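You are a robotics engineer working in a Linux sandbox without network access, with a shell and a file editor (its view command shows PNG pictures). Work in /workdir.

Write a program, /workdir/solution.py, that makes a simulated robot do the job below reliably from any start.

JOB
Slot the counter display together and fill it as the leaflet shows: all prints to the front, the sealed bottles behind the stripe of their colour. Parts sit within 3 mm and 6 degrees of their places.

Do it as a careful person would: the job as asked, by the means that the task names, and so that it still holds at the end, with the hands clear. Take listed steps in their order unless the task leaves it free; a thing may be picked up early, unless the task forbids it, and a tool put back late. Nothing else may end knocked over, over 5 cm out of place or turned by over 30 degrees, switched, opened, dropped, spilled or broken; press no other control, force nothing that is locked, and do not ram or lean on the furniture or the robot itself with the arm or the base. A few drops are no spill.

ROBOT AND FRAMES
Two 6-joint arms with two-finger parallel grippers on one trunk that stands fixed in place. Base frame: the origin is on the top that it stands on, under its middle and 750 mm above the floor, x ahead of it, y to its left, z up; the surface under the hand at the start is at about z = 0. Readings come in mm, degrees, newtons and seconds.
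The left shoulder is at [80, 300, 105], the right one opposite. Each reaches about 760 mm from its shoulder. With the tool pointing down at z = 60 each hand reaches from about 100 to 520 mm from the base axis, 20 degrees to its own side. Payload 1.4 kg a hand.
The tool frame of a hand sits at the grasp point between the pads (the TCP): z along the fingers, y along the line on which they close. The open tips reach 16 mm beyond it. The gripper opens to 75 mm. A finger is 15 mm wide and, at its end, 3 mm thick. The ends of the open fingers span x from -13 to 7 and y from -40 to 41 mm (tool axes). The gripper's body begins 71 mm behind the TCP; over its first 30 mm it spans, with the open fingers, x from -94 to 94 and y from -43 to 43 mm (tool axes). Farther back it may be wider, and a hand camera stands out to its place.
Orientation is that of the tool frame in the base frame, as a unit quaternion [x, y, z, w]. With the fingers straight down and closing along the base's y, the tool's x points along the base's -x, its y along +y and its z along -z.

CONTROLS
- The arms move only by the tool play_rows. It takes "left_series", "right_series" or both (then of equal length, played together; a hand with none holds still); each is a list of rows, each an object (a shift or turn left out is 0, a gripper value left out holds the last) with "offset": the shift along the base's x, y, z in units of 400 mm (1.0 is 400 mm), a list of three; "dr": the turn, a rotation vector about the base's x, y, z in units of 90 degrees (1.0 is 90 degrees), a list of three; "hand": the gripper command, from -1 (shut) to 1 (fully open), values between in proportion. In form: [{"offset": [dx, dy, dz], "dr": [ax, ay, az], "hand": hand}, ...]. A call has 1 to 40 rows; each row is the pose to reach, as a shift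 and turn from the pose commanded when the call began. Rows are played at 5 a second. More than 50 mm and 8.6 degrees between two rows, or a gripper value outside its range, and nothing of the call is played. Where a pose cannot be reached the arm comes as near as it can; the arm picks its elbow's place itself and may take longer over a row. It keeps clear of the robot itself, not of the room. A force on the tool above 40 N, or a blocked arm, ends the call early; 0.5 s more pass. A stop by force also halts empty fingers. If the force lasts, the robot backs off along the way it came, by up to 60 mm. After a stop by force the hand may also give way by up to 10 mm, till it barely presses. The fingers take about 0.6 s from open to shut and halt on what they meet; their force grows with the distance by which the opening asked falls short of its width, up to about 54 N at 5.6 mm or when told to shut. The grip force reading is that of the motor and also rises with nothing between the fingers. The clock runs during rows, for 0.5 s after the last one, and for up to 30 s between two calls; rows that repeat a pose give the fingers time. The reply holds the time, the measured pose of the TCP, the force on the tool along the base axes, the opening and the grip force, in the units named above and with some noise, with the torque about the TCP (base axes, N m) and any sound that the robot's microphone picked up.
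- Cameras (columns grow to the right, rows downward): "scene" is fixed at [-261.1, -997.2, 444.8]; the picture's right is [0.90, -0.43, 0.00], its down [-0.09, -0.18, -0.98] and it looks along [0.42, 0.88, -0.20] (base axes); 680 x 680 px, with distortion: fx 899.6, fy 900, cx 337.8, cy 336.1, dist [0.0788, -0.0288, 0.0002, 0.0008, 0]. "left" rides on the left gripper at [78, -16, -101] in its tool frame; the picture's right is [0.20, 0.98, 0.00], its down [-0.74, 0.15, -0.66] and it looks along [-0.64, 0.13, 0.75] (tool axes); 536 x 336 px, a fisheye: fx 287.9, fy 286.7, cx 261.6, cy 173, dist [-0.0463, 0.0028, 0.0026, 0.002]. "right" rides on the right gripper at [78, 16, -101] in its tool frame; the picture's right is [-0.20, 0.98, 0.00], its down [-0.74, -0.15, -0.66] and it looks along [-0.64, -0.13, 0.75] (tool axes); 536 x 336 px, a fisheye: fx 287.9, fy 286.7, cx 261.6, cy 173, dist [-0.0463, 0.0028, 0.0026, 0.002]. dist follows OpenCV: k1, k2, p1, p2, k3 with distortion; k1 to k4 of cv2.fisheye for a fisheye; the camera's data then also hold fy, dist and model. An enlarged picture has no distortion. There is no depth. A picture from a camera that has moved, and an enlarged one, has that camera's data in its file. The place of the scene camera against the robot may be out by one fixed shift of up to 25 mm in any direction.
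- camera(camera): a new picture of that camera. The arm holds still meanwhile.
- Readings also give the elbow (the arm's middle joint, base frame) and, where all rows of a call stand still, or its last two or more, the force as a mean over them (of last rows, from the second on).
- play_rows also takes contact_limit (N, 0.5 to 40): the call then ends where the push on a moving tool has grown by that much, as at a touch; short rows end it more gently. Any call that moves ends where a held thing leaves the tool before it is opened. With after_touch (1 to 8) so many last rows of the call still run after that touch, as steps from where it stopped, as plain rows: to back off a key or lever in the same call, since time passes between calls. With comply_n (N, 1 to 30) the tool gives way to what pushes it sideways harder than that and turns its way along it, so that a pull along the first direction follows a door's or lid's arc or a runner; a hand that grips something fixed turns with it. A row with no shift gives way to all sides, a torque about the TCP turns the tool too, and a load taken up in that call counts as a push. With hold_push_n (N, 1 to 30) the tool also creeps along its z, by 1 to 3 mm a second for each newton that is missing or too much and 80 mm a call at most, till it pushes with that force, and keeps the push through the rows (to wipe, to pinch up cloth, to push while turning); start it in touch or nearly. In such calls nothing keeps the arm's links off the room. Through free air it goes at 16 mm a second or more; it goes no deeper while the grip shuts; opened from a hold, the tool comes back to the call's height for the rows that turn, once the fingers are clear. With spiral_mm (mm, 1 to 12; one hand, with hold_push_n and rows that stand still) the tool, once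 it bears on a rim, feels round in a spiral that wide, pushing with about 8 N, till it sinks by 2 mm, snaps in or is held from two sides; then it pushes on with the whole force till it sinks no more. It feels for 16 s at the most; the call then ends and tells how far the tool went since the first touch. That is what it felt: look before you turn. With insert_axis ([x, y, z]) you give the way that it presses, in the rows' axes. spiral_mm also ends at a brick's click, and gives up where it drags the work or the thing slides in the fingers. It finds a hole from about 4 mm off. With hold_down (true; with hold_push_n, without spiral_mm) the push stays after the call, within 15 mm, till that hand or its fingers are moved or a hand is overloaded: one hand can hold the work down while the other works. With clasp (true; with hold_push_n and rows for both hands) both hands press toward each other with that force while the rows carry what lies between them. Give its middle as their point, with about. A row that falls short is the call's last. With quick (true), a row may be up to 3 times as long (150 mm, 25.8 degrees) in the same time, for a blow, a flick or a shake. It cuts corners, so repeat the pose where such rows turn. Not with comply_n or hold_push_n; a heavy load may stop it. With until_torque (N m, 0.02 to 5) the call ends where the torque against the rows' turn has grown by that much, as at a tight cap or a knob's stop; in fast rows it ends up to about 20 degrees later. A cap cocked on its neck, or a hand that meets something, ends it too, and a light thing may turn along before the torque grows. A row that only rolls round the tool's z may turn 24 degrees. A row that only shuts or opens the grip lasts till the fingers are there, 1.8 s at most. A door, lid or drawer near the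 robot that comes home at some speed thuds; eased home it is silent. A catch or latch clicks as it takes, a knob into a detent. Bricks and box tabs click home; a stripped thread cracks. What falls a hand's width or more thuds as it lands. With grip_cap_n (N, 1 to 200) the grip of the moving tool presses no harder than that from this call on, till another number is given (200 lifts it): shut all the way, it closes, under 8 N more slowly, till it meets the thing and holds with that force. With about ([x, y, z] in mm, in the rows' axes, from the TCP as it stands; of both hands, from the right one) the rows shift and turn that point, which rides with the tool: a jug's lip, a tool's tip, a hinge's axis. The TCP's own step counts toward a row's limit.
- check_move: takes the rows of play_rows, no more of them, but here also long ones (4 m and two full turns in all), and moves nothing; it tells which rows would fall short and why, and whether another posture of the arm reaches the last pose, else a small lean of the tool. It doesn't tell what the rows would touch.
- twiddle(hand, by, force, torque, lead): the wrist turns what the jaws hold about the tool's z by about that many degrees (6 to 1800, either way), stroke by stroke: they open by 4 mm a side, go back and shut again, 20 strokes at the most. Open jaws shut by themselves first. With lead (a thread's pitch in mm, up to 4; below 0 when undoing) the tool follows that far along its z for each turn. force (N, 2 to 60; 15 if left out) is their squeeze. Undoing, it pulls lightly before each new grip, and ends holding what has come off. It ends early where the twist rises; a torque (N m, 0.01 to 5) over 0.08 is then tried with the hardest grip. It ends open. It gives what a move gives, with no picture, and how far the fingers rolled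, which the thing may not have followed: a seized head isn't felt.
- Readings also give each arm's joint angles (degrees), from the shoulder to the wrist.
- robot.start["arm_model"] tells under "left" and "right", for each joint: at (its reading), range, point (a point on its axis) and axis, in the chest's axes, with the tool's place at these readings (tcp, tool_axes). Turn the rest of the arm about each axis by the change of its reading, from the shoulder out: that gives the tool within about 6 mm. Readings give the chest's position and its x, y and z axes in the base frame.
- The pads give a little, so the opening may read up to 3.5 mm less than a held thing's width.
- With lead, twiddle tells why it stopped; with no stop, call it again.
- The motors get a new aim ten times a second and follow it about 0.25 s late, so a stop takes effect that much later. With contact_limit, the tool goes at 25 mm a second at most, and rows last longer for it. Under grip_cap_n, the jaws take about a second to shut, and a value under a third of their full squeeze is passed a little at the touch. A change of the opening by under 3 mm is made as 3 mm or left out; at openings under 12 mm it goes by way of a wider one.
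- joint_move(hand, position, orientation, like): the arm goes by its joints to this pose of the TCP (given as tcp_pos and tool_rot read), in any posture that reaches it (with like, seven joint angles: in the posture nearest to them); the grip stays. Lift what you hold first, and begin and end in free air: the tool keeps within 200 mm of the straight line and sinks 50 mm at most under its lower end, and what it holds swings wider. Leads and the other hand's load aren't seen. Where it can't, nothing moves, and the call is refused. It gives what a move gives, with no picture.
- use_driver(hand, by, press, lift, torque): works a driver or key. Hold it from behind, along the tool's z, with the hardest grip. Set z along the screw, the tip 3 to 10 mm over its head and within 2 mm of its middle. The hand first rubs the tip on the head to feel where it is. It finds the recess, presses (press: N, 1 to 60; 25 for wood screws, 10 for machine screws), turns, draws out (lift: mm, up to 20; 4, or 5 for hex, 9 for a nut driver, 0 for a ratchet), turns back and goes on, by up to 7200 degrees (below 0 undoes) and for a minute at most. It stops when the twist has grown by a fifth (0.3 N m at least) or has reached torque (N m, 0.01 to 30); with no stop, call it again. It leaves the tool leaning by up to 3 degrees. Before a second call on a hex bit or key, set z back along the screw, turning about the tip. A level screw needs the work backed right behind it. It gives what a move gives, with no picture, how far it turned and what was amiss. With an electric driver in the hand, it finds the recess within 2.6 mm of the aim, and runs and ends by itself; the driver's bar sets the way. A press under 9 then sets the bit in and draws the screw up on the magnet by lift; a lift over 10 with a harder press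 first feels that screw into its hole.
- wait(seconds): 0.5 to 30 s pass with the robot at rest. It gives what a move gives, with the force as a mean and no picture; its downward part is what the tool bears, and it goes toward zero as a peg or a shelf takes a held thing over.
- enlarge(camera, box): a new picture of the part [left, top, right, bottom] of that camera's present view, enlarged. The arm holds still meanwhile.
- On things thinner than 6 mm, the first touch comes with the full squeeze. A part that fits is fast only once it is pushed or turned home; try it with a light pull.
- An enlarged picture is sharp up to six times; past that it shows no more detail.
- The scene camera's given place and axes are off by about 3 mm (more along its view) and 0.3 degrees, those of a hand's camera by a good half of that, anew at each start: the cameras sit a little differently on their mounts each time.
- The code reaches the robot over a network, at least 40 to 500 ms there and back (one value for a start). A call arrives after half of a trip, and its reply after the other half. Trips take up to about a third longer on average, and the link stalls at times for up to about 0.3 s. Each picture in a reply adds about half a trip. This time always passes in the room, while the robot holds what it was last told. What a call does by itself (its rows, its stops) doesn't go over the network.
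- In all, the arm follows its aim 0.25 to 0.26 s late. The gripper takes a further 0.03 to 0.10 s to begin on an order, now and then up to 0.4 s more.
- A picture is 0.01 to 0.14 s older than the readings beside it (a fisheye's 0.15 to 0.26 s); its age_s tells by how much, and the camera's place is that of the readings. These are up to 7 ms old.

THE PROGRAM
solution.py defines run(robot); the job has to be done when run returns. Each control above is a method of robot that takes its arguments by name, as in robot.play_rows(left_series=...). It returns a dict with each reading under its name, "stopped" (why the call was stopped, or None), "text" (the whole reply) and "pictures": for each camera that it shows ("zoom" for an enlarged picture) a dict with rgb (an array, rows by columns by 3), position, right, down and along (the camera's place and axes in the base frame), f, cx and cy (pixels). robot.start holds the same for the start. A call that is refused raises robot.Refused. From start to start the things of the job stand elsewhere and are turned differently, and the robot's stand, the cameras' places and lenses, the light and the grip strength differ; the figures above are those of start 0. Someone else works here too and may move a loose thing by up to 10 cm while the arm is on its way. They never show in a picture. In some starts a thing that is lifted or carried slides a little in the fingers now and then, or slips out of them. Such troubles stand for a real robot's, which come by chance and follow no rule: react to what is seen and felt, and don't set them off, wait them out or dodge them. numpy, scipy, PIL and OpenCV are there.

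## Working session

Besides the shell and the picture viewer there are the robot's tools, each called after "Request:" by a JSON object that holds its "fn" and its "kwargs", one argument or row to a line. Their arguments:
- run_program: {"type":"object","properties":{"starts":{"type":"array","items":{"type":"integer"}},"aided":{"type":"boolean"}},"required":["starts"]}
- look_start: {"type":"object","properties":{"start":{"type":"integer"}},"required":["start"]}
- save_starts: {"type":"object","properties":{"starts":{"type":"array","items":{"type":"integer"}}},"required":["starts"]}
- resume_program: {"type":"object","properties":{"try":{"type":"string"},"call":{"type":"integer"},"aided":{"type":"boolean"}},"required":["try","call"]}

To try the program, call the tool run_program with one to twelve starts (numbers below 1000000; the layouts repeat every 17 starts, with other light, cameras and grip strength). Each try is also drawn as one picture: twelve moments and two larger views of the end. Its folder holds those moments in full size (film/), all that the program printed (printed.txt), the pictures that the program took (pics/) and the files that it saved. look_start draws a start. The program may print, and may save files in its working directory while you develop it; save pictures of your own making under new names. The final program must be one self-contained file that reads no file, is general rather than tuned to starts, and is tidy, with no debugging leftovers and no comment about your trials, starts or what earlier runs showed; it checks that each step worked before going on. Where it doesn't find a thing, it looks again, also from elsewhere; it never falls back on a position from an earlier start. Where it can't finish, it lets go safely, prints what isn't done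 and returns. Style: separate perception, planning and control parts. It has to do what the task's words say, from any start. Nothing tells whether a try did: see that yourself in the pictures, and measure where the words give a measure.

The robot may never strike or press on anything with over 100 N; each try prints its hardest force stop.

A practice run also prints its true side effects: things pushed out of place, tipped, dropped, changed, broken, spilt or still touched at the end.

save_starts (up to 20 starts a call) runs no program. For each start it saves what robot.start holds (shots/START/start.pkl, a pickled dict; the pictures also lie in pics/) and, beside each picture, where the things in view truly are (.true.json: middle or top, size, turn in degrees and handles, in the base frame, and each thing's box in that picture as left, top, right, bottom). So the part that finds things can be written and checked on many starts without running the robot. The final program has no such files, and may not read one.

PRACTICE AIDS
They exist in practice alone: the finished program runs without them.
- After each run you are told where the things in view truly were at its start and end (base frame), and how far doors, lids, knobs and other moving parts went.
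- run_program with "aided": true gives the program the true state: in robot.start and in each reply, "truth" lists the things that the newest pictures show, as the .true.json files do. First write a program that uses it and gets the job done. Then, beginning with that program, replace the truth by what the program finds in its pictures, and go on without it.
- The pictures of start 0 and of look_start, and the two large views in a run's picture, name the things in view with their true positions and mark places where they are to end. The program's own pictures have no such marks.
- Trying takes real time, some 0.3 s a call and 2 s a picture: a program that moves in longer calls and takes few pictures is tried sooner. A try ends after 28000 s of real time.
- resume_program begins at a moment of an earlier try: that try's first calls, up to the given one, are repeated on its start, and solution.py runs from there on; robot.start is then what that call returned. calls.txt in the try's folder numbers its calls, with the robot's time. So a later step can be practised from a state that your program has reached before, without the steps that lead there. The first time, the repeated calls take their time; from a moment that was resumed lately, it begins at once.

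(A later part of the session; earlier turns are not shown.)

```bash
cd /workdir && cat src/6b_plans.py src/5_scene.py
```

```text
SAFE_HEIGHT = 170.0      # the open fingers pass over the bottles at this height

# Where the hands look from, given from the base (left hand) and from the rack (right hand).
LEFT_STATIONS = [tool_pose((35, -110, 150), -90, 15), tool_pose((5, -50, 150), -80),
                 tool_pose((35, -10, 170), 0, 25), tool_pose((5, 55, 145))]
RIGHT_STATIONS = [tool_pose((-40, -110, 175), 60, 10), tool_pose((-70, -50, 165), 20, 10),
                  tool_pose((-20, -60, 150), 90, 15), tool_pose((60, -120, 170), 90, 40)]

SEARCH_STATIONS = [tool_pose((290, 215, SAFE_HEIGHT)), tool_pose((290, 90, 215), -30, 15),
                   tool_pose((260, 320, SAFE_HEIGHT), 0, 10), tool_pose((380, 230, SAFE_HEIGHT), -50, 10)]


def gate(height, attitude=np.eye(4)):
    """The places, from a part's seat, over a slot's mouth at that height and inside it."""
    return shift(z=height + 3.5) @ attitude, shift(z=height - 10) @ attitude


def left_corner_first(inward):
    """The sign tilted in its own plane about its left corner, which is set a little toward the middle.

    It leans back a little, so that it clears the side boards.
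    """
    return shift(inward - 64.5) @ pose(turn(-X) @ turn(-Y * 6)) @ shift(64.5)


# How a part goes in: the tool's pose on it, the places (from its seat) that it passes on its way down,
# the slots that it has to enter, its play once it is in, the tool's way off it, how closely it is aimed,
# and its pose on the seat as it is let go.
Plan = namedtuple("Plan", "grasp way gates play away within home", defaults=[shift(z=30), 0.8, np.eye(4)])
SIDE_PLAN = Plan(tool_pose((-4, 0, 58), 0, 20), [shift(z=52)], [gate(40)], (0.4, 0.4, 0.3, 0.8, 0.3, 0.4))
SHORT_PLAN = Plan(tool_pose((-26, 0, 44), 0, 15), [shift(z=62)], [gate(50), gate(25), gate(8)],
                  (0.4, 0.4, 0.3, 1.5, 0.5, 0.4))
PLANS = {
    "left side board": SIDE_PLAN,
    "right side board": SIDE_PLAN,
    "long divider": Plan(tool_pose((-5, 0, 43), 0, 10), [flat_pose(0, 0, 20, 85), flat_pose(0, 0, 20, 16)], [gate(8)],
                         (0.4, 0.4, 0.3, 4, 0.3, 0.3)),
    "left short divider": SHORT_PLAN,
    "right short divider": SHORT_PLAN,
    "front board": Plan(tool_pose((-8, 0, 45), 0, 12), [shift(0, -4, 62), shift(0, -4, 46)], [gate(40)],
                        (0.4, 0.4, 0.3, 0.8, 0.3, 0.4)),
}
FRAME = list(PLANS)
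PLANS["sign"] = Plan(tool_pose((40, 0, 160), 180, 70), [shift(0, 14, 62), shift(0, 4, 50) @ left_corner_first(2)],
                     [gate(40, left_corner_first(2)), (shift(z=31) @ left_corner_first(0), shift(-0.5, 0, 27))],
                     (0.4, 0.4, 0.3, 1, 0.3, 0.4), shift(0, -60, 20))
LEANING = pose(turn(X * 4.5))        # holding the ticket so, the gripper clears the bottles
PLANS["price ticket"] = Plan(tool_pose((0, 0, 37)), [shift(0, -4, 20) @ LEANING], [gate(8, LEANING)],
                             (1, 0.4, 0.3, 4, 0.3, 0.5), home=LEANING)
BOTTLE_PLAN = Plan(None, [], [gate(72), gate(42)], (1, 1, 0.3, 0.3, 0.3, 1), shift(z=42), 1.2)
STRIPE_STATION = tool_pose((-75, 0, 130), 0, 5)
SIGN_STATION = tool_pose((137, 72, 150), -84, 7)
BOTTLE_STATIONS = [tool_pose((40, 120, 175), 10, 10), tool_pose((80, 110, 170), 80, 10), tool_pose((-63, 120, 185), 50, 5)]
MORE_BOTTLE_STATIONS = [tool_pose((120, 20, 175), 10, 15), tool_pose((130, 170, 175), 30, 20),
                        tool_pose((20, 220, 175), 70, 20), tool_pose((-90, 130, 175), 85, 10)]
BOTTLE_GRIP = BOTTLE_HEIGHT - 6      # the height on a bottle at which it is taken
CARRY_HEIGHT = 158.0                 # a bottle's foot passes over the others at this height


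def on_table(thing, z=0.0):
    return flat_pose(*thing.pose[:2, 3], yaw_of(thing.pose), z)


def raised(tool, more=0.0):
    return shift(z=max(SAFE_HEIGHT + more - tool[2, 3], 0)) @ tool


def astride_ticket(back):
    """The tool's pose, from the ticket's seat, with the fingertips on both sides of its top and so far behind it."""
    return shift(0, back, 29) @ pose(turn(X * 9)) @ tool_pose((0, 0, 13))


def bottle_grasp(kinematics, bottle, seat):
    """The tool's pose on a bottle with which the arm best reaches both it and, with its print in front, its seat."""
    def cost(heading, lean, flip):
        grasp = tool_pose((0, 0, BOTTLE_GRIP), heading, lean)
        stands = flat_pose(*bottle.pose[:2, 3], yaw_of(bottle.pose) + flip, bottle.pose[2, 3])
        goals = (shift(z=12) @ stands @ grasp, shift(z=60) @ seat @ grasp)
        misses = [np.linalg.norm(difference(kinematics.reached(goal, kinematics.rest), goal)) for goal in goals]
        return sum(misses) + abs(heading) / 40 + lean / 30

    options = [(heading, lean, flip) for heading in (-40, -20, 0, 20, 40) for lean in (8, 18) for flip in (0, 180)
               if abs(wrap(yaw_of(bottle.pose) + flip + heading - bearing(kinematics, bottle.pose))) < 105]
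    heading, lean, flip = min(options, key=lambda option: cost(*option))
    return tool_pose((0, 0, BOTTLE_GRIP), heading, lean), flip


def bearing(kinematics, place):
    """The heading from an arm's shoulder to a place."""
    x, y = place[:2, 3] - kinematics.points[0, :2]
    return np.degrees(np.arctan2(y, x))


FINE, COARSE = (1.2, 0.7, 0.4, 0.25, 0.2), (3.0, 2.2, 1.5, 1.0, 0.7, 0.4, 0.25, 0.2)
IN_RACK, STANDING = (2, 0.3, 0.1, 1.5, 0.1, 0.3), (5, 5, 2, 0.5, 0.5, 1)
JUST_TAKEN, LET_GO, ROUGHLY = (4, 4, 1, 2, 2, 1), (1.5, 0.7, 1.5, 2, 1.5, 0.7), (20, 20, 20, 5, 5, 5)
WORK_AREA = (170, 460), (-80, 420), (-28, -14, 0, 14, 28)

# The play of a held part, its play if it has slid in the fingers, and how much better a slide has to agree.
Hold = namedtuple("Hold", "play slid margin")
BOARD_HOLD = Hold((1, 0.1, 1, 0.2, 0.7, 0.2), (5, 0.1, 5, 0.2, 2, 0.2), 0.03)
FIRST_HOLD = Hold((1, 0.4, 1, 0.5, 0.7, 0.5), (5, 0.4, 5, 0.5, 2, 0.5), 0.03)
TICKET_HOLD = BOARD_HOLD._replace(margin=0.15)
SIGN_HOLD = Hold((1.5, 1.5, 1.5, 0.3, 0.5, 0.5), (6, 3, 6, 0.5, 2, 1), 0.1)
BOTTLE_HOLD = Hold((1.5, 1.5, 0.7, 0.7, 0.7, 1), (6, 1.5, 6, 2, 6, 2), 0.12)


def carry_along(part, was, now):
    """Moves a part on its carrier so that it stands against the pose now as it did against the pose was."""
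    part.offset = inverse(part.carrier.pose) @ now @ inverse(was) @ part.pose


class Scene:
    """The things of the job, each where it was last seen."""

    def __init__(self, hands):
        self.base, self.rack, self.boards = Thing("base", base_shape()), Thing("rack", rack_shape()), kit()
        self.bottles, self.hands = [], hands
        self.white, self.stripes = np.array(WHITE, float), {}
        for board in self.boards.values():
            board.put(self.rack, board.in_rack, IN_RACK)

    def parts(self):
        return list(self.boards.values()) + self.bottles

    def on(self, carrier):
        """A thing and the parts that it carries."""
        return [carrier] + [part for part in self.parts() if part.carrier is carrier]

    def frame(self):
        """The base and the boards on it."""
        return [thing for thing in self.on(self.base) if not isinstance(thing, Bottle)]

    def update(self, view, things, reaches=FINE):
        """Fits the things to a picture. Returns how well they agree with it."""
        others = [thing for thing in self.hands + [self.base, self.rack] + self.parts() if thing not in things]
        for thing in things:
            if thing.carrier is None:
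                thing.home = thing.offset
        return fit(view, things, others, reaches)

    def best_of(self, view, thing, guesses, play, reaches=FINE):
        """Fits a thing, with what it carries, from each guess of its offset. Keeps the best fit and returns its agreement."""
        things, fits = self.on(thing), []
        before = [each.offset for each in things]
        for guess in guesses:
            for each, offset in zip(things, before):
                each.offset = offset
            thing.put(thing.carrier, guess, play)
            fits.append((self.update(view, things, reaches), [each.offset for each in things]))
        agreement, offsets = max(fits, key=lambda pair: pair[0])
        for each, offset in zip(things, offsets):
            each.offset = offset
        thing.home = thing.offset
        return agreement

    def follow(self, view, part, hold, reaches):
        """Fits a held part to a picture, and tries whether it has slid in the fingers. Returns the agreement."""
        start = part.offset
        stayed = self.best_of(view, part, [start], part.play, reaches)
        offset, enough = part.offset, max(stayed + hold.margin, 0.35)
        slid = self.best_of(view, part, [start], hold.slid, COARSE) if enough < 0.95 else 0
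        if slid < enough and stayed < 0.25:
            slid = self.best_of(view, part, [start @ slide for slide in part.slides], hold.slid, COARSE)
        part.put(part.carrier, offset if slid < enough else part.offset, hold.play)
        return stayed if slid < enough else slid

    def follow_board(self, view, board, reaches):
        """The same for a board in the hand that looks, where it lies flat between the pads."""
        hand = board.carrier
        hold = FIRST_HOLD if len(hand.planes) < 3 else BOARD_HOLD if board.length > 60 else TICKET_HOLD
        board.put(hand, hand.flatten(board.offset), hold.play)
        if self.follow(view, board, hold, reaches) > 0.6 and reaches is FINE:
            hand.note_plane(board.offset)

    def find(self, view, root, near=False):
        """Searches a picture for the base or the rack: all over, or near its place. Returns whether it was found."""
        before = root.offset
        area = (*(before[:2, 3:] + (-48, 48)), yaw_of(before) + np.array([-6, 6])) if near else WORK_AREA
        guess, score = search(view, self.on(root), [view.hand], *area)
        guesses = [guess] * int(score > 0.3) + [before] * near
        found = bool(guesses) and self.best_of(view, root, guesses, ROUGHLY, COARSE) > 0.42
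        root.put(None, root.offset if found else before, ON_TABLE)
        return found

    def sight(self, view, root, roughly):
        """The pose of the base or the rack before the camera, if the picture shows it near its place."""
        before = root.offset
        found = not roughly and self.best_of(view, root, [before], ON_TABLE) > 0.5
        if not found:
            root.offset = before
            found = self.find(view, root, near=True)
        seen = inverse(view.pose) @ root.pose
        root.put(None, before, ON_TABLE)
        return seen if found else None

    def note_stripes(self, view):
        """Reads which kind of bottle belongs behind each stripe of the front board. Returns whether that was plain."""
        placed = inverse(view.pose) @ self.boards["front board"].pose
        spots = np.mgrid[-39.4:40:39.4, -14:15:4, -2:-1, 12:46:4]
        points = np.stack([spots[0] + spots[1], spots[2], spots[3]], -1).reshape(3, -1, 3)
        seen = np.median(hues(view.sample(view.project(apply(placed, points))) * 150 / self.white), axis=1)
        bands = hues([band for band, _ in BOTTLE_COLOURS.values()])
        kinds = [list(BOTTLE_COLOURS)[k] for k in np.argmax(unit(seen) @ unit(bands).T, axis=1)]
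        self.stripes = dict(zip((PITCH, 0, -PITCH), kinds))
        return len(set(kinds)) == 3 and np.linalg.norm(seen, axis=1).min() > 0.15

    def note_lean(self, view, ticket):
        """Finds by how much the ticket leans in its slot: its outline has to cover what is yellow. Returns that lean."""
        eye = inverse(view.pose)
        seat = eye @ self.base.pose @ ticket.seat
        points = apply(seat, np.mgrid[-26:26:1.0, -8:8:0.2, ticket.height:ticket.height + 1].reshape(3, -1).T)
        points = points[view.shows(points)]
        hiding = trace(unit(points), [(thing.shape, eye @ thing.pose) for thing in self.hands + [self.base]])
        points = points[np.isfinite(hiding[0]) & (hiding[0] > np.linalg.norm(points, axis=1))]
        yellow = hues(view.sample(view.project(points)[None])[0] * 150 / self.white)[:, 1] > 0.35
        places = {lean: shift(y=0.06 * lean) @ pose(turn(X * lean)) for lean in np.arange(-12, 12.1, 0.5)}
        lean = max(places, key=lambda lean: np.sum(np.isfinite(trace(unit(points), [(ticket.shape, seat @ places[lean])])[0]) == yellow))
        ticket.offset = ticket.seat @ places[lean]
        return lean

    def note_white(self, view):
        """Takes the colour of white things in this light from the base's tiles."""
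        tiles = [(x, y, TILE_TOP) for x in (-30, -15, 15, 30) for y in (-PITCH, 0, PITCH)]
        pixels = view.project(apply(inverse(view.pose) @ self.base.pose, tiles))
        self.white = np.median(view.sample(pixels[None])[0], axis=0)

    def loose_spots(self, views, xs, ys):
        """Places (score, kind, x, y) outside the display where bottles seem to stand."""
        spots = spot_bottles(views, self.white, xs, ys)
        return [spot for spot in spots if np.abs(apply(inverse(self.base.pose), (*spot[2:], 0))).max() > 95]

    def note_bottles(self, views):
        """Replaces the bottles outside the display with those that the pictures show."""
        self.bottles[:] = [bottle for bottle in self.bottles if bottle.carrier is not None]
        x, y = self.base.pose[:2, 3]
        for score, kind, *place in self.loose_spots(views, (x - 180, x + 280), (y - 30, y + 400)):
            if score > 0.18 and sum(bottle.kind == kind for bottle in self.bottles) < 2:
                self.bottles.append(Bottle(kind))
                self.bottles[-1].put(None, flat_pose(*place, 0, 3), STANDING)

    def note_print(self, view, bottle):
        """Turns a bottle about its axis as its print shows. Returns whether the print could be read."""
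        others = [thing for thing in self.hands + self.parts() if thing is not bottle]
        by, doubt = read_print(view, bottle, others)
        if doubt < 0.65:
            bottle.home, bottle.offset = bottle.home @ flat_pose(0, 0, by), bottle.offset @ flat_pose(0, 0, by)
        return doubt < 0.65
```

```bash
cd /workdir && cat src/1_geom.py src/2_things.py src/3_view.py
```

```text
"""Slots the counter display together and fills it, following its leaflet.

The file has four parts: geometry and the shapes of the things, perception, planning, and control.
Lengths are in mm and angles in degrees. A pose is a 4 x 4 matrix.
"""
from collections import namedtuple
from copy import copy
from functools import partial

import cv2
import numpy as np
from scipy.optimize import least_squares
from scipy.spatial import ConvexHull
from scipy.spatial.transform import Rotation

# ======================================================================================
# Geometry
# ======================================================================================

X, Y, Z = np.eye(3)


def pose(rotation=None, position=(0, 0, 0)):
    matrix = np.eye(4)
    if rotation is not None:
        matrix[:3, :3] = rotation
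    matrix[:3, 3] = position
    return matrix


def shift(x=0.0, y=0.0, z=0.0):
    return pose(None, (x, y, z))


def turn(vector):
    """Rotation matrix of a rotation vector in degrees."""
    return cv2.Rodrigues(np.radians(np.asarray(vector, float)))[0]


def turn_vector(rotation):
    return np.degrees(Rotation.from_matrix(rotation).as_rotvec())


def flat_pose(x, y, yaw, z=0.0):
    return pose(turn(Z * yaw), (x, y, z))


def yaw_of(matrix):
    return np.degrees(np.arctan2(matrix[1, 0], matrix[0, 0]))


def inverse(matrix):
    return pose(matrix[:3, :3].T, -matrix[:3, :3].T @ matrix[:3, 3])


def apply(matrix, points):
    return np.asarray(points, float) @ matrix[:3, :3].T + matrix[:3, 3]


def small_pose(six):
    return pose(turn(six[3:]), six[:3])


def six_of(matrix):
    return np.r_[matrix[:3, 3], turn_vector(matrix[:3, :3])]


def difference(goal, now):
    """Shift and turn, along the outer frame's axes, that lead from one pose to another."""
    return np.r_[goal[:3, 3] - now[:3, 3], turn_vector(goal[:3, :3] @ now[:3, :3].T)]


def moved(matrix, six):
    return pose(turn(six[3:]) @ matrix[:3, :3], matrix[:3, 3] + six[:3])


def unit(vectors):
    vectors = np.asarray(vectors, float)
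    return vectors / np.maximum(np.linalg.norm(vectors, axis=-1, keepdims=True), 1e-9)


def wrap(angle, period=360.0):
    return (angle + period / 2) % period - period / 2


def tool_pose(position, yaw=0.0, lean=0.0):
    """Fingers down, then leaned so that they point toward the heading yaw."""
    return pose(turn(Z * yaw) @ turn(-Y * lean) @ np.diag([-1.0, 1.0, -1.0]), position)


class Solid:
    """A convex solid with rounded edges: its face planes, and its edges with the faces that meet there."""

    def __init__(self, corners, colour, radius=0.0):
        self.corners = np.asarray(corners, float)
        self.colour, self.radius = colour, radius
        planes = ConvexHull(self.corners).equations
        self.planes = planes[np.sort(np.unique(planes.round(4) + 0.0, axis=0, return_index=True)[1])]
        on_plane = np.abs(self.corners @ self.planes[:, :3].T + self.planes[:, 3]) < 1e-4
        self.edges = []
        for i in range(len(self.planes)):
            for j in range(i):
                ends = self.corners[on_plane[:, i] & on_plane[:, j]]
                if len(ends) == 2:
                    self.edges.append((ends[0], ends[1], self.planes[i, :3], self.planes[j, :3]))


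def box(xs, ys, zs, colour, radius=0.0):
    return Solid([(x, y, z) for x in xs for y in ys for z in zs], colour, radius)


class Shape:
    """A rigid group of solids, with points spread along their edges."""

    by_tint = False      # whether its outline is told by colour alone, whatever the brightness behind it

    def __init__(self, solids, spacing=3.0):
        self.solids = solids
        faces = max(len(solid.planes) for solid in solids)
        self.planes = np.array([np.resize(solid.planes, (faces, 4)) for solid in solids], np.float32)
        self.colours = np.array([solid.colour for solid in solids], float)
        self.corners = np.vstack([solid.corners for solid in solids])
        self.middle = (self.corners.min(axis=0) + self.corners.max(axis=0)) / 2
        self.extent = np.linalg.norm(self.corners - self.middle, axis=1).max()
        rows = []
        for index, solid in enumerate(solids):
            for start, end, normal_a, normal_b in solid.edges:
                length = np.linalg.norm(end - start)
                margin = min(solid.radius + 0.7, 0.4 * length)
                count = max(2, round((length - 2 * margin) / spacing))
                for along in np.linspace(margin, length - margin, count):
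                    tangent = (end - start) / length
                    rows.append(np.r_[start + along * tangent, tangent, normal_a, normal_b, solid.radius, index])
        rows = np.array(rows)
        self.points, self.tangents = rows[:, 0:3], rows[:, 3:6]
        self.normals_a, self.normals_b = rows[:, 6:9], rows[:, 9:12]
        self.radii, self.owners = rows[:, 12], rows[:, 13].astype(int)

    def cast(self, origin, directions):
        """For each ray: the distance to the first solid met (inf if none), that solid, and the face's normal."""
        normals = self.planes[..., :3]
        height = normals @ origin.astype(np.float32) + self.planes[..., 3]
        slope = (directions.astype(np.float32) @ normals.reshape(-1, 3).T).reshape(-1, *height.shape)
        slope[np.abs(slope) < 1e-7] = 1e-7
        reach = -height / slope
        entries = np.where(slope < 0, reach, -np.inf)
        entry, leave = entries.max(axis=2), np.where(slope > 0, reach, np.inf).min(axis=2)
        entry = np.where((entry < leave) & (entry > 0), entry, np.inf)
        solid = entry.argmin(axis=1)
        rays = np.arange(len(directions))
        return entry[rays, solid], solid, normals[solid, entries[rays, solid].argmax(axis=1)]

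    def outline(self, eye):
        """The edge points that face the eye, moved onto the rounding; with the side on which each looks outward."""
        sight = unit(eye - self.points)
        facing_a, facing_b = np.sum(sight * self.normals_a, 1), np.sum(sight * self.normals_b, 1)
        middle = self.normals_a + self.normals_b
        axis = self.points - middle * (self.radii / (1 + np.sum(self.normals_a * self.normals_b, 1)))[:, None]
        across = unit(np.cross(self.tangents, sight))
        across *= np.where(np.sum(across * middle, 1) < 0, -1, 1)[:, None]
        crease = np.minimum(facing_a, facing_b) > 0.03
        points = axis + self.radii[:, None] * np.where(crease[:, None], unit(middle), across)
        return points, across, crease, np.maximum(facing_a, facing_b) > 0.03



# ======================================================================================
# The things of the job
# ======================================================================================

TABLE, WHITE, PLATE, GRIPPER = (60, 38, 20), (190, 195, 190), (40, 45, 52), (35, 35, 38)
KRAFT, TEAL, RACK, RAIL = (135, 110, 75), (20, 85, 90), (115, 85, 62), (75, 55, 38)
YELLOW, GREEN, PINK, PAPER = (170, 145, 20), (35, 115, 70), (140, 70, 115), (170, 172, 175)
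LIQUID = (123, 113, 65)
BOTTLE_COLOURS = {"lemon": ((145, 121, 35), (116, 106, 77)),      # the label's bands, and the sprayer
                  "mint": ((66, 138, 95), (81, 115, 104)),
                  "rose": ((128, 72, 100), (112, 84, 104))}
PRINTS = {"lemon": "06711110864443056433457036322363085333840",    # the word's ink, 0 to 9, every 3 degrees round the label
          "mint": "00000039443445802830853335701149211000000",
          "rose": "00001852247304632236402643453067333310000"}

FLOOR, TILE_TOP, POST_TOP = 12.0, 20.0, 52.0     # heights on the display's base
PITCH = 45.0                                     # from one bottle's cell to the next
RACK_FLOOR = 8.0
ON_TABLE = (4, 4, 4, 1, 1, 1)
BOTTLE_HEIGHT, LABEL_RADIUS = 120.5, 19.35


class Thing:
    """A rigid thing that is carried by another, by a hand, or (carrier None) by the room.

    home is where it is expected on its carrier, play how far it may be from there (three shifts and three
    turns along its own axes), and offset where it was last seen.
    """

    def __init__(self, name, shape):
        self.name, self.shape = name, shape
        self.put(None, np.eye(4), ON_TABLE)

    def put(self, carrier, home, play):
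        self.carrier, self.home, self.offset, self.play = carrier, home, home, np.array(play, float)

    @property
    def pose(self):
        return self.offset if self.carrier is None else self.carrier.pose @ self.offset


class Gripper(Thing):
    """A hand, in the tool's frame. The boards that are seen in it show where the plane between its pads truly lies."""

    def __init__(self):
        super().__init__("gripper", None)
        self.planes = []

    @property
    def pads(self):
        """The pose of that plane in the tool's frame."""
        return small_pose(np.median(self.planes, axis=0)) if self.planes else np.eye(4)

    def note_plane(self, held):
        normal = held[:3, 1]
        self.planes.append((0, held[:3, 3] @ normal, 0, np.degrees(normal[2]), 0, -np.degrees(normal[0])))

    def flatten(self, held):
        """The nearest pose, in the tool's frame, at which a board lies flat between the pads."""
        held = inverse(self.pads) @ held
        squared = turn(np.degrees(np.cross(held[:3, 1], Y * np.sign(held[1, 1])))) @ held[:3, :3]
        return self.pads @ pose(squared, held[:3, 3] * (1, 0, 1))


class Board(Thing):
    """A board of the kit. Its x runs along it, its y through it and its z up from the middle of its foot."""

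    squeeze = 200
    slides = [pose(turn(Y * angle), (x, 0, z)) for x, angle in ((0, 0), (-8, 0), (8, 0), (-6, 9), (6, -9)) for z in (0, -10)]

    def __init__(self, name, solids, slot, seat, sag=0.0):
        super().__init__(name, Shape(solids, 2.0))
        self.length, self.thickness, self.height = np.ptp(self.shape.corners, axis=0)
        self.foot = np.array([-X, X]) * self.length / 2
        self.in_rack = pose(turn(Y * sag) @ turn(Z * -90), (slot_x(slot), 0, RACK_FLOOR))
        self.seat = flat_pose(*seat, FLOOR)


class Round(Shape):
    """A bottle's shape about its z, with the rings and flanks at which its colour changes."""

    def __init__(self, band, cap):
        def drum(profile, colour):
            angles = np.radians(np.arange(0, 360, 36))
            return Solid([(r * np.cos(a), r * np.sin(a), z) for r, z in profile for a in angles], colour)

        def tint(colour):
            return np.subtract(colour, np.mean(colour))

        super().__init__([drum(((21, 0), (21, 62)), LIQUID), drum(((21, 62), (12, 74)), LIQUID),
                          drum(((12.5, 74), (11, BOTTLE_HEIGHT)), cap)], 50.0)
        to_liquid = tint(LIQUID) - tint(band)
        self.rings = [(LABEL_RADIUS, 21.9, (3, 65), -to_liquid, 0.4), (LABEL_RADIUS, 25.05, (3, 65), -tint(band), 1),
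                      (LABEL_RADIUS, 43.9, (3, 65), tint(band), 1), (LABEL_RADIUS, 53.3, (3, 65), to_liquid, 0.6),
                      (9.2, 75.7, (5, 65), tint(cap) - tint(LIQUID), 0.4), (6.55, 115.9, (95, 175), -tint(cap), 1)]
        self.flanks = [(LABEL_RADIUS, (45, 53), -tint(band), 0.6), (LABEL_RADIUS, (26, 43), -np.array(PAPER), 0.4),
                       (10.7, (80, 92), -tint(cap), 0.5), (6.9, (102, 115), -tint(cap), 0.8)]


class Bottle(Thing):
    """A sealed bottle. Its z runs up from the middle of its foot, and its prints face along its x, both ways."""

    squeeze, thickness = 35, 19.5      # it is held by its clear cover
    slides = [pose(turn(Y * angle), (-2 * angle, 0, z)) for angle in (0, -6, 6) for z in (0, -10)]

    def __init__(self, kind):
        super().__init__(kind + " bottle", Round(*BOTTLE_COLOURS[kind]))
        self.kind, self.seat = kind, None
        self.foot = np.array([-X, X]) * LABEL_RADIUS


def slot_x(slot):
    return -119.0 + 34.0 * slot


def base_shape():
    solids = [box((-82, 62), (-85, 85), (0, FLOOR), PLATE, 2.0)]
    for x in (-PITCH / 2, PITCH / 2):
        for y in (-PITCH, 0, PITCH):
            solids.append(box((x - 20.55, x + 20.55), (y - 20.55, y + 20.55), (FLOOR, TILE_TOP), WHITE, 1.1))
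    pillars = (((37.45, 43.1), (60, 65.6)), ((42.4, 53.5), (64.85, 76.05)),
               ((37.45, 42.4), (70.45, 76.05)), ((47.95, 53.5), (60, 64.85)))
    for a in (-1, 1):
        for b in (-1, 1):
            solids += [box(a * np.array(xs), b * np.array(ys), (FLOOR, POST_TOP), WHITE, 1.0) for xs, ys in pillars]
        solids.append(box((-71 + 1.4 * a, -71 + 7.6 * a), (-31, 31), (FLOOR, TILE_TOP), WHITE, 1.0))
        solids.append(box((-74, -68), (26 * a, 32 * a), (FLOOR, TILE_TOP), WHITE, 1.0))
    return Shape(solids, 2.5)


def rack_shape():
    solids = [box((-135.3, 135.3), (-72.1, 72.1), (0, RACK_FLOOR), RACK, 1.3)]
    for slot, thickness in enumerate((2, 3, 3, 3, 4, 4, 4, 4)):
        for a in (-1, 1):
            xs = slot_x(slot) + a * (thickness / 2 + np.array([0.3, 6.6]))
            solids.append(box(xs, (-34.8, 34.8), (RACK_FLOOR, 19.5 if slot < 4 else 26), RAIL, 1.3))
    return Shape(solids, 4.0)


def kit():
    """The boards by their names, each with its slot in the rack and its seat (x, y, yaw) on the base."""
    def sheet(outline, thickness, colour):
        return Solid([(x, y, z) for x, z in outline for y in (-thickness / 2, thickness / 2)], colour)

    def plain(xs, zs, thickness, colour):
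        return sheet([(x, z) for x in xs for z in zs], thickness, colour)

    def label(xs, zs, colour):
        return box(xs, (-2.05, -1.9), zs, colour)

    side = [sheet([(-42, 0), (42, 0), (42, 85), (-42, 52.3)], 4, TEAL)]
    short = [plain((-43, 43), (25, 50), 3, KRAFT)] + [plain((1.9 * a, 43 * a), (0, 25), 3, KRAFT) for a in (-1, 1)]
    long = [plain((-65.5, 65.5), (0, 25), 3, KRAFT),
            sheet([(a * x, z) for a in (-1, 1) for x, z in ((20.6, 25), (20.6, 47.6), (18.2, 50))], 3, KRAFT)]
    for a in (-1, 1):
        wing = ((24.4, 25), (24.4, 47.6), (26.8, 50), (65.5, 50), (65.5, 25))
        long.append(sheet([(a * x, z) for x, z in wing], 3, KRAFT))
    front = [plain((-64.5, 64.5), (0, 52), 4, TEAL)]
    front += [label((x, x + 39.4), (8.6, 48.7), colour) for x, colour in ((-59.1, YELLOW), (-19.7, GREEN), (19.7, PINK))]
    sign = [plain((-64.5, 64.5), (0, 185), 4, TEAL),
            label((-58.7, 58.7), (141.3, 182.3), PAPER), label((-58.7, 58.7), (134, 141.3), YELLOW)]
    boards = [Board("left side board", side, 5, (0, 68, 0)),
              Board("right side board", side, 6, (0, -68, 0)),
              Board("long divider", long, 3, (0, 0, -90)),
              Board("left short divider", short, 2, (0, PITCH / 2, 0), -3),
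              Board("right short divider", short, 1, (0, -PITCH / 2, 0), -3),
              Board("front board", front, 4, (-45.5, 0, -90)),
              Board("sign", sign, 7, (45.5, 0, -90), 2),
              Board("price ticket", [plain((-25, 25), (0, 32), 2, YELLOW)], 0, (-71, 0, -90), 2)]
    boards[-1].shape.by_tint = True
    return {board.name: board for board in boards}


def gripper_shape(opening, margin=2.5):
    """Fingers and body in the tool's frame, a little larger than they are."""
    solids = [box((-94, 32), (-45, 45), (-101, -66), GRIPPER)]
    for a in (-1, 1):
        inner = max(opening / 2 - margin, 0)
        tip = [(x, a * y, 16 + margin) for x in (-8 - margin, 7.5 + margin) for y in (inner, opening / 2 + 3 + margin)]
        root = [(x, a * y, -68) for x in (-90, 14 + margin) for y in (inner, opening / 2 + 25 + margin)]
        solids.append(Solid(tip + root, GRIPPER))
    return Shape(solids, 8.0)

# ======================================================================================
# Perception
# ======================================================================================

class View:
    """One picture with its lens. Points are given in the camera's frame: right, down, along."""

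    def __init__(self, picture):
        self.rgb = np.asarray(picture["rgb"], np.float32)
        self.height, self.width = self.rgb.shape[:2]
        self.focal = np.array([picture["f"], picture.get("fy", picture["f"])], float)
        self.centre = np.array([picture["cx"], picture["cy"]], float)
        self.model = picture.get("model") if "dist" in picture else None
        self.dist = np.asarray(picture.get("dist", ()), float)
        axes = np.column_stack([picture["right"], picture["down"], picture["along"]])
        self.read_pose = pose(Rotation.from_matrix(axes).as_matrix(), picture["position"])
        self.pose = self.read_pose
        self.smooth = cv2.GaussianBlur(self.rgb, (0, 0), 0.7)

    def project(self, points):
        x, y, z = np.moveaxis(np.asarray(points, float), -1, 0)
        if self.model == "fisheye":
            radius = np.maximum(np.hypot(x, y), 1e-9)
            angle = np.arctan2(radius, z)
            bent = np.minimum(angle, 1.3) ** 2
            scale = angle * (1 + bent * np.polyval(self.dist[::-1], bent)) / radius
            x, y = x * scale, y * scale
        else:
            z = np.maximum(z, 1e-3)
            x, y = x / z, y / z
            if self.model is not None:
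                k1, k2, p1, p2, k3 = self.dist
                r2 = np.minimum(x * x + y * y, 2.0)
                scale = 1 + r2 * (k1 + r2 * (k2 + r2 * k3))
                x, y = (x * scale + 2 * p1 * x * y + p2 * (r2 + 2 * x * x),
                        y * scale + p1 * (r2 + 2 * y * y) + 2 * p2 * x * y)
        return np.stack([x, y], -1) * self.focal + self.centre

    def shows(self, points):
        pixels = self.project(points)
        return (points[..., 2] > 20) & np.all((pixels >= 3) & (pixels <= (self.width - 4, self.height - 4)), axis=-1)

    def sample(self, pixels, image=None):
        """Colours at an array (rows, columns, 2) of pixel places."""
        pixels = np.clip(pixels, -10, 5000).astype(np.float32)
        return cv2.remap(self.smooth if image is None else image, pixels[..., 0], pixels[..., 1],
                         cv2.INTER_LINEAR, borderMode=cv2.BORDER_REPLICATE)

    def find_steps(self, pixels, normals, colours, either_way, reach):
        """Along each normal: where, near the pixel, the picture gains most of the colour; and how much."""
        if len(pixels) == 0:
            return np.zeros(0), np.zeros(0)
        offsets = np.arange(-np.ceil(reach) - 1, np.ceil(reach) + 1.1, 0.5)
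        line = pixels[:, None] + offsets[None, :, None] * normals[:, None]
        along = (normals[:, ::-1] * (-1, 1))[:, None]
        profile = sum(self.sample(line + k * along) for k in (-1.2, 0.0, 1.2)) / 3
        rise = np.einsum("nsc,nc->ns", profile[:, 2:] - profile[:, :-2], colours)
        rise = np.where(either_way[:, None], np.abs(rise), rise)
        before, top, after, offsets = rise[:, :-2], rise[:, 1:-1], rise[:, 2:], offsets[2:-2]
        peaks = np.where((top >= before) & (top > after), top, 0)
        best = np.arange(len(pixels)), np.argmax(peaks * np.exp(-0.7 * (offsets / reach) ** 2), axis=1)
        bend = np.maximum(2 * top[best] - before[best] - after[best], 1e-6)
        return offsets[best[1]] + np.clip(0.25 * (after[best] - before[best]) / bend, -0.25, 0.25), peaks[best]
```

```bash
cd /workdir && cat src/4_edges.py src/4b_bottles.py src/6a_kin.py
```

```text
class Edges:
    """Edge points of a shape, paired with the places where a picture shows them."""

    def __init__(self, view, shape, placed, scenery, reach):
        """Looks within reach pixels of where the edges are expected, with the shape so placed before the camera."""
        self.view = view
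        expect = round_edges if isinstance(shape, Round) else sharp_edges
        points, tangents, outward, contrast, either_way, trust = expect(view, shape, placed, scenery)
        seen = apply(placed, points)
        pixels = view.project(seen)
        step = view.project(apply(placed, points + 0.2 * tangents)) - pixels
        length = np.linalg.norm(step, axis=1) / 0.2 * np.linalg.norm(seen, axis=1) / view.focal[0]
        normals = unit(step)[:, ::-1] * (-1, 1)
        normals *= np.sign(np.sum((view.project(apply(placed, points + 0.2 * outward)) - pixels) * normals, 1))[:, None]
        keep = length > 0.1

        self.points, self.normals = points[keep], normals[keep]
        self.trust = (trust * np.minimum(length, 1.0) ** 0.5)[keep]
        place, strength = view.find_steps(pixels[keep], self.normals, unit(contrast[keep]), either_way[keep], reach)
        self.pixels = pixels[keep] + place[:, None] * self.normals
        self.weights = self.trust * np.clip((strength - 2) / 8, 0, 1)

    def errors(self, placed):
        """How far, in pixels, each point misses its edge."""
        return np.sum((self.view.project(apply(placed, self.points)) - self.pixels) * self.normals, 1)

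    def equations(self, placed, scale):
        """Normal equations for a small move of the shape along its own axes; errors beyond scale count little."""
        errors = self.errors(placed)
        slope = np.column_stack([self.errors(placed @ shift(*axis * 0.01)) - errors for axis in (X, Y, Z)]) / 0.01
        slope = np.hstack([slope, np.radians(np.cross(self.points, slope))])
        weight = (self.weights / (1 + (errors / scale) ** 2) / (2 * scale)) ** 2
        return slope.T @ (slope * weight[:, None]), slope.T @ (weight * errors)

    def tally(self, placed, within):
        """How much of the expected edges the picture shows in their places, and how much was expected."""
        good = (np.abs(self.errors(placed)) < within) & (self.weights > 0)
        return np.sum(good * self.trust ** 2), np.sum(self.trust ** 2)


def sharp_edges(view, shape, placed, scenery):
    """The edge points of flat-faced solids that should show.

    With each come its tangent, its outer side, the colour gained toward that side, whether the colour may as well
    be lost, and how far to trust it.
    """
    points, across, crease, faces_eye = shape.outline(inverse(placed)[:3, 3])
    index = np.flatnonzero(faces_eye & view.shows(apply(placed, points)))
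    seen = apply(placed, points[index])
    gap = (0.5 * shape.radii[index, None] + 0.5) * across[index] @ placed[:3, :3].T
    inside, outside = trace(unit(seen - gap), scenery), trace(unit(seen + gap), scenery)
    own = shape.planes[shape.owners[index]]
    keep = np.ones(len(index), bool)
    for side, (depth, _, _) in zip((-1, 1), (inside, outside)):
        met = apply(inverse(placed), unit(seen + side * gap) * np.minimum(depth, 1e4)[:, None])
        on_own = np.max(np.einsum("nfk,nk->nf", own[..., :3], met) + own[..., 3], axis=1) < 0.2
        keep &= (depth > np.linalg.norm(seen, axis=1) - 4) | on_own
    alike = np.abs(outside[1] - inside[1]).max(axis=1) < 1
    contrast = np.where(alike[:, None], inside[1], outside[1] * outside[2][:, None] - inside[1] * inside[2][:, None])
    contrast -= contrast.mean(axis=1, keepdims=True) * (shape.by_tint & ~alike[:, None])
    keep &= np.where(alike, crease[index] | (inside[2] != outside[2]), np.linalg.norm(contrast, axis=1) > 15)
    index, alike = index[keep], alike[keep]
    return points[index], shape.tangents[index], across[index], contrast[keep], alike, np.where(alike, 0.35, 1.0)


def round_edges(view, shape, placed, scenery):
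    """The same for a round thing: its rings and flanks."""
    eye = inverse(placed)[:3, 3]
    bearing, rows = np.arctan2(eye[1], eye[0]), []

    def add(radius, height, angle, flank, contrast, trust):
        out = np.array([np.cos(bearing + angle), np.sin(bearing + angle), 0])
        around = np.cross(Z, out)
        tangent, outward = (Z, out) if flank else (around, Z if abs(angle) < np.radians(80) else out)
        rows.append(np.r_[radius * out + height * Z, tangent, outward, contrast, trust])

    for radius, height, (first, last), contrast, trust in shape.rings:
        for angle in np.radians(np.linspace(first, last, round((last - first) * radius / 130))):
            for side in (-1, 1):
                add(radius, height, side * angle, False, contrast, trust)
    for radius, (low, high), contrast, trust in shape.flanks:
        for height in np.arange(low, high, 2.5):
            for side in (-1, 1):
                add(radius, height, side * np.arccos(min(radius / np.hypot(*eye[:2]), 1)), True, contrast, trust)
    rows = np.array(rows)
    rows = rows[in_sight(view, apply(placed, rows[:, :3]), [item for item in scenery if item[1] is not placed])]
    return rows[:, 0:3], rows[:, 3:6], rows[:, 6:9], rows[:, 9:12], np.zeros(len(rows), bool), rows[:, 12]


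def in_sight(view, points, scenery):
    """Which points lie in the picture with nothing in front of them."""
    return view.shows(points) & (trace(unit(points), scenery)[0] > np.linalg.norm(points, axis=1) - 4)


def trace(directions, scenery):
    """Distance, expected colour and shade along rays from the camera, among (shape, pose) pairs."""
    distance = np.full(len(directions), np.inf)
    colour, shade = np.tile(np.array(TABLE, float), (len(directions), 1)), np.ones(len(directions))
    for shape, placed in scenery:
        origin, rays = inverse(placed)[:3, 3], directions @ placed[:3, :3]
        near = np.flatnonzero(np.linalg.norm(np.cross(shape.middle - origin, rays), axis=1) < shape.extent)
        if len(near):
            reach, solid, normal = shape.cast(origin, rays[near])
            nearer = reach < distance[near]
            near = near[nearer]
            distance[near], colour[near] = reach[nearer], shape.colours[solid[nearer]]
            shade[near] = np.where(normal[nearer, 2] > 0.5, 1.0, 0.7)
    return distance, colour, shade


def fit(view, things, others, reaches):
    """Moves the things, within their play, till their edges lie on the picture's; others only hide them.

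    Reaches are in degrees of view. Returns the agreement: the share of their edges that the picture shows in place.
    """
    eye = inverse(view.pose)
    placed = {thing: eye @ thing.pose for thing in things}
    fixed = [(other.shape, eye @ other.pose) for other in others]
    index = {thing: slice(6 * k, 6 * k + 6) for k, thing in enumerate(things)}

    def frame(thing):
        if thing.carrier in placed:
            return placed[thing.carrier]
        return eye if thing.carrier is None else eye @ thing.carrier.pose

    for reach in reaches:
        reach = max(np.radians(reach) * view.focal[0], 2.0)
        scenery = fixed + [(thing.shape, placed[thing]) for thing in things]
        edges = {thing: Edges(view, thing.shape, placed[thing], scenery, reach) for thing in things}
        for _ in range(3):
            normal, right = np.zeros((6 * len(things),) * 2), np.zeros(6 * len(things))
            for thing in things:
                own = index[thing]
                matrix, vector = edges[thing].equations(placed[thing], max(0.5, reach / 3.5))
                slope = np.zeros((6, len(right)))
                slope[:, own] = np.eye(6)
                if thing.carrier in placed:
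                    slope[:, index[thing.carrier]] = -carried_motion(thing.home)
                slope /= thing.play[:, None]
                stray = six_of(inverse(frame(thing) @ thing.home) @ placed[thing]) / thing.play
                normal += slope.T @ slope
                right += slope.T @ stray
                normal[own, own] += matrix
                right[own] += vector
            step = -np.linalg.solve(normal, right)
            placed = {thing: placed[thing] @ small_pose(step[index[thing]]) for thing in things}
    for thing in things:
        thing.offset = inverse(frame(thing)) @ placed[thing]
    within = max(0.8, np.radians(0.1) * view.focal[0])
    good, expected = np.sum([edges[thing].tally(placed[thing], within) for thing in things], axis=0)
    return good / (expected + 3)


def carried_motion(offset):
    """The matrix that turns a small move of a carrier into that of a thing at this offset on it."""
    back = offset[:3, :3].T
    matrix = np.zeros((6, 6))
    matrix[:3, :3] = matrix[3:, 3:] = back
    matrix[:3, 3:] = back @ np.radians(np.cross(np.eye(3), offset[:3, 3])).T
    return matrix


def search(view, things, others, xs, ys, yaws):
    """Finds where on the table the first thing, with those that it carries, looks most like the picture."""
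    eye, root = inverse(view.pose), things[0]
    parts = [(thing.shape, inverse(root.pose) @ thing.pose) for thing in things]
    hiding = [(other.shape, eye @ other.pose) for other in others]
    low, high = root.shape.corners.min(axis=0) - 12, root.shape.corners.max(axis=0) + 12
    spacing = np.sqrt(np.prod((high - low)[:2]) / 1400)
    ground = np.mgrid[low[0]:high[0]:spacing, low[1]:high[1]:spacing, 0:1].reshape(3, -1).T
    ground[:, :2] += np.random.default_rng(0).uniform(-0.5, 0.5, (len(ground), 2)) * spacing

    def best_near(x, y, yaw, span, step):
        placed = eye @ flat_pose(x, y, yaw)
        points = apply(placed, ground)
        rays = unit(points)
        depth, colour, shade = trace(rays, [(shape, placed @ offset) for shape, offset in parts])
        points = np.where(np.isfinite(depth)[:, None], rays * np.minimum(depth, 1e4)[:, None], points)
        shown = np.isinf(trace(rays, hiding)[0]) & view.shows(points)
        if shown.mean() < 0.3:
            return -1.0, x, y, yaw
        moves = np.mgrid[-span:span + 0.1:step, -span:span + 0.1:step, 0:1].reshape(3, -1).T
        found = np.sqrt(view.sample(view.project(points[shown] + (moves @ eye[:3, :3].T)[:, None])))
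        wanted = np.sqrt(colour * shade[:, None])[shown]
        found = unit((found - found.mean(axis=1, keepdims=True)).reshape(len(moves), -1))
        scores = found @ unit((wanted - wanted.mean(axis=0)).ravel()) * min(1.0, shown.mean() / 0.6) ** 0.5
        return (scores.max(), *(moves[scores.argmax(), :2] + (x, y)), yaw)

    coarse = sorted((best_near(x, y, yaw, 20, 8) for x in np.arange(xs[0] + 20, xs[1] + 20, 48)
                     for y in np.arange(ys[0] + 20, ys[1] + 20, 48) for yaw in yaws), reverse=True)
    score, x, y, yaw = max(best_near(x, y, yaw + more, 6, 2) for _, x, y, yaw in coarse[:4] for more in range(-6, 7, 2))
    return flat_pose(x, y, yaw), score


def hues(colours):
    """Two numbers for a colour whatever its brightness: red against green, and yellow against blue."""
    colours = np.asarray(colours, np.float32)
    return colours @ np.float32([[1, 0.5], [-1, 0.5], [0, -1]]) / (colours.mean(axis=-1, keepdims=True) + 3)


def bottle_likeness(view, white, places):
    """For each kind: how much the picture looks like such a bottle standing at each place. And how much of it shows."""
    toward = unit((view.pose[:3, 3] - places) * (1, 1, 0))[:, None]
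    eye, picture = inverse(view.pose), hues(view.smooth * np.float32(150 / white))
    hidden = np.zeros(picture.shape[:2], np.uint8)
    for solid in view.hand.shape.solids:
        corners = apply(eye @ view.hand.pose, solid.corners)
        points = np.linspace(corners[:, None] + 0 * corners, corners[None] + 0 * corners[:, None], 6).reshape(-1, 3)
        cv2.fillConvexPoly(hidden, cv2.convexHull(view.project(points[points[:, 2] > 5]).astype(np.int32)), 1)

    def sight(radius, heights, angles):
        angle, height = np.reshape(np.meshgrid(np.radians(angles), heights), (2, -1, 1))
        points = places[:, None] + radius * (np.cos(angle) * toward + np.sin(angle) * np.cross(Z, toward)) + height * Z
        points = apply(eye, points)
        pixels = view.project(points)
        return view.sample(pixels, picture), view.shows(points) & (view.sample(pixels, hidden) == 0)

    def match(part, colour, spread):
        return np.mean(part[1] * np.exp(-0.5 * np.sum((part[0] - hues(colour)) ** 2, axis=-1) / spread ** 2), axis=1)

    button, collar = sight(6.5, (102, 109, 115), (-50, 0, 50, 180)), sight(10.5, (79, 85, 91), (-45, 0, 45))
    band, paper = sight(LABEL_RADIUS, (47, 51), (-50, -25, 0, 25, 50)), sight(LABEL_RADIUS, (30, 39), (-50, -25, 0, 25, 50))
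    body = sight(18, (60,), (-70, -35, 0, 35, 70))
    shown = np.mean([part[1].mean(axis=1) for part in (button, collar, band, paper)], axis=0)
    plain = match(paper, (100, 100, 100), 0.12) * (0.5 + 0.5 * match(body, LIQUID, 0.25))
    likeness = {}
    for kind, (stripe, cap) in BOTTLE_COLOURS.items():
        sprayer = (match(button, cap, 0.11) + match(collar, cap, 0.13)) / 2
        likeness[kind] = 0.4 * sprayer + 0.6 * (sprayer * match(band, stripe, 0.18) * plain) ** (1 / 2)
    return likeness, shown


def spot_bottles(views, white, xs, ys):
    """Places (score, kind, x, y) where the pictures show a standing bottle, the likeliest first."""
    grid = np.mgrid[xs[0]:xs[1]:2.5, ys[0]:ys[1]:2.5, 2:3][..., 0]
    places = grid.reshape(3, -1).T
    found = [bottle_likeness(view, white, places) for view in views]
    shown = np.maximum(sum(shown for _, shown in found), 0.5 + 0.35 * len(views))
    peaks = []
    for kind in BOTTLE_COLOURS:
        score = (sum(likeness[kind] for likeness, _ in found) / shown).reshape(grid.shape[1:]).astype(np.float32)
        score = cv2.GaussianBlur(score, (0, 0), 0.7)
        for i, j in np.argwhere((score == cv2.dilate(score, np.ones((9, 9)))) & (score > 0.12)):
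            peaks.append((score[i, j], kind, *grid[:2, i, j]))
    spots = []
    for peak in sorted(peaks, reverse=True):
        if all(np.hypot(peak[2] - x, peak[3] - y) > 34 for _, _, x, y in spots):
            spots.append(peak)
    return spots


def read_print(view, bottle, others):
    """By how much a bottle is to be turned about its axis for its word to lie on the picture's; and the misfit."""
    placed = inverse(view.pose) @ bottle.pose
    eye = inverse(placed)[:3, 3]
    angles = np.degrees(np.arctan2(eye[1], eye[0])) + np.arange(-58, 59.0)
    around = LABEL_RADIUS * np.stack([np.cos(np.radians(angles)), np.sin(np.radians(angles)), 0 * angles], -1)
    points = apply(placed, around + np.arange(26, 42, 0.5)[:, None, None] * Z)
    shown = in_sight(view, points[-8], [(other.shape, inverse(view.pose) @ other.pose) for other in others])
    if shown.sum() < 60:
        return 0.0, 1.0
    light = view.sample(view.project(points), view.rgb).mean(axis=-1)
    paper = cv2.blur(cv2.dilate(np.percentile(light, 90, axis=0)[None], np.ones((1, 9))), (15, 1))[0]
    ink = (1 - light[-15:].mean(axis=0) / (paper + 1))[shown]
    word = np.array(list(PRINTS[bottle.kind]), float) * 0.8 / 9
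    turns = np.arange(-90, 90, 0.5)
    wanted = np.interp(wrap(angles[shown] - turns[:, None], 180), np.arange(-60.5, 60, 3), word)
    misfit = np.var(wanted - ink, axis=1) + 0.3 * np.mean(wanted + 0.05 - ink, axis=1) ** 2
    return turns[misfit.argmin()], misfit.min() / misfit[np.abs(wrap(turns - turns[misfit.argmin()], 180)) > 8].min()


# ======================================================================================
# Planning
# ======================================================================================

JOINTS = [0, 1, 3, 4, 5, 6]


class Kinematics:
    """An arm's joints, and how its true tool and camera lie against their readings."""

    # How far these errors may go: the joints' zeros, their bending, the camera's mount, the tool's place at rest.
    SPREADS = np.r_[[2.0] * 6, 0.3, 0.3, 1.0, 1.0, [1.7] * 3, [0.2] * 3, [4.0] * 3]

    def __init__(self, start, side):
        model, chest = start["arm_model"][side], np.round(start["chest position"])
        self.rest, self.limits = np.array(model["at"])[JOINTS], np.array(model["range"])[JOINTS]
        self.points, self.axes = np.array(model["point"])[JOINTS] + chest, unit(np.array(model["axis"])[JOINTS])
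        self.tool = pose(Rotation.from_matrix(np.transpose(model["tool_axes"])).as_matrix(), model["tcp"] + chest)
        self.set_errors(np.zeros(len(self.SPREADS)))

    def set_errors(self, errors):
        self.errors = errors
        self.mount_error = small_pose(errors[10:16])
        self.displacement = shift(*errors[16:] + (self.tool - self.forward(self.rest + self.misreading(self.rest)))[:3, 3])

    def chain(self, angles):
        """The tool's pose, and a point and the direction of each joint's axis."""
        link, points, axes = np.eye(4), [], []
        for point, axis, angle in zip(self.points, self.axes, angles - self.rest):
            points.append(apply(link, point))
            axes.append(link[:3, :3] @ axis)
            rotation = turn(axis * angle)
            link = link @ pose(rotation, point - rotation @ point)
        return link @ self.tool, np.array(points), np.array(axes)

    def forward(self, angles):
        return self.chain(angles)[0]

    def jacobian(self, angles, tip=np.eye(4)):
        tool, points, axes = self.chain(angles)
        tool = tool @ tip
        return tool, np.vstack([np.radians(np.cross(axes, tool[:3, 3] - points)).T, axes.T])

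    def solve(self, goal, angles, tip=np.eye(4)):
        """The readings at which the tool truly is at the goal or, where a limit forbids that, leans least about tip."""
        low, high = self.limits[:, 0] + (2.5, 2.5, 30, 2.5, 2.5, 2.5), self.limits[:, 1] - 2.5
        angles, weights = np.clip(angles, low, high), np.array([1, 1, 1, 0.1, 0.1, 0.1])
        goal, misreading = inverse(self.displacement) @ goal @ tip, self.misreading(angles)
        for _ in range(40):
            tool, slope = self.jacobian(angles + misreading, tip)
            error, slope = difference(goal, tool) * weights, slope * weights[:, None]
            step = np.linalg.lstsq(slope, error, rcond=None)[0]
            held = (angles >= high) & (step > 0) | (angles <= low) & (step < 0)
            if held.any():
                step = np.linalg.lstsq(slope * ~held, error, rcond=None)[0]
            longest = np.abs(step).max()
            angles = np.clip(angles + step * 12 / max(longest, 12), low, high)
            if longest < 0.02:
                break
            if longest > 0.5:
                misreading = self.misreading(angles)
        return angles

    def reached(self, goal, angles):
        """The true pose that the tool takes when it is sent to the goal."""
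        return self.true_forward(self.solve(goal, angles))

    def weight_torques(self, angles):
        tool, points, axes = self.chain(angles)
        centres = np.array([points[1:3].mean(axis=0), points[2:4].mean(axis=0), points[4], points[5],
                            apply(tool, (-10, 0, -95))])
        weights = np.outer([1.4, 1.0, 0.45, 0.4, 0.65], -9.8e-3 * Z)
        return np.array([np.cross(centres[k - 1:] - points[k], weights[k - 1:]).sum(axis=0) @ axes[k] for k in range(1, 5)])

    def misreading(self, angles):
        """True joint angles less the read ones."""
        return self.errors[:6] + np.r_[0, self.errors[6:10] * self.weight_torques(angles), 0]

    def true_forward(self, angles):
        return self.displacement @ self.forward(angles + self.misreading(angles))

    def true_tool(self, angles, read):
        return self.true_forward(angles) @ inverse(self.forward(angles)) @ read

    def true_camera(self, angles, read):
        return self.true_tool(angles, read) @ self.mount_error


# The joint angles, the camera's read pose, a thing, and that thing's pose before the camera.
Sighting = namedtuple("Sighting", "angles read thing seen")


def calibrate(kinematics, sightings, known=()):
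    """Fits the arm's errors so that the things seen stand level on the table, each in one place.

    The places of the known things are kept; those of the others are fitted too. Returns each sighting's misfit.
    """
    free = list(dict.fromkeys(sighting.thing for sighting in sightings if sighting.thing not in known))
    count = len(kinematics.SPREADS)

    def residuals(x):
        kinematics.set_errors(x[:count])
        for thing, place in zip(free, x[count:].reshape(-1, 3)):
            thing.home = thing.offset = flat_pose(*place)
        misses = [difference(thing.pose @ inverse(seen), kinematics.true_camera(angles, read))
                  for angles, read, thing, seen in sightings]
        return np.r_[np.ravel(np.array(misses) / (1, 1, 1, 0.3, 0.3, 0.3)), x[:count] / kinematics.SPREADS]

    start = np.concatenate([kinematics.errors] + [(*thing.pose[:2, 3], yaw_of(thing.pose)) for thing in free])
    best = least_squares(residuals, start, loss="soft_l1", f_scale=2.0, max_nfev=12).x
    return np.linalg.norm(residuals(best)[:-count].reshape(-1, 6), axis=1)
```

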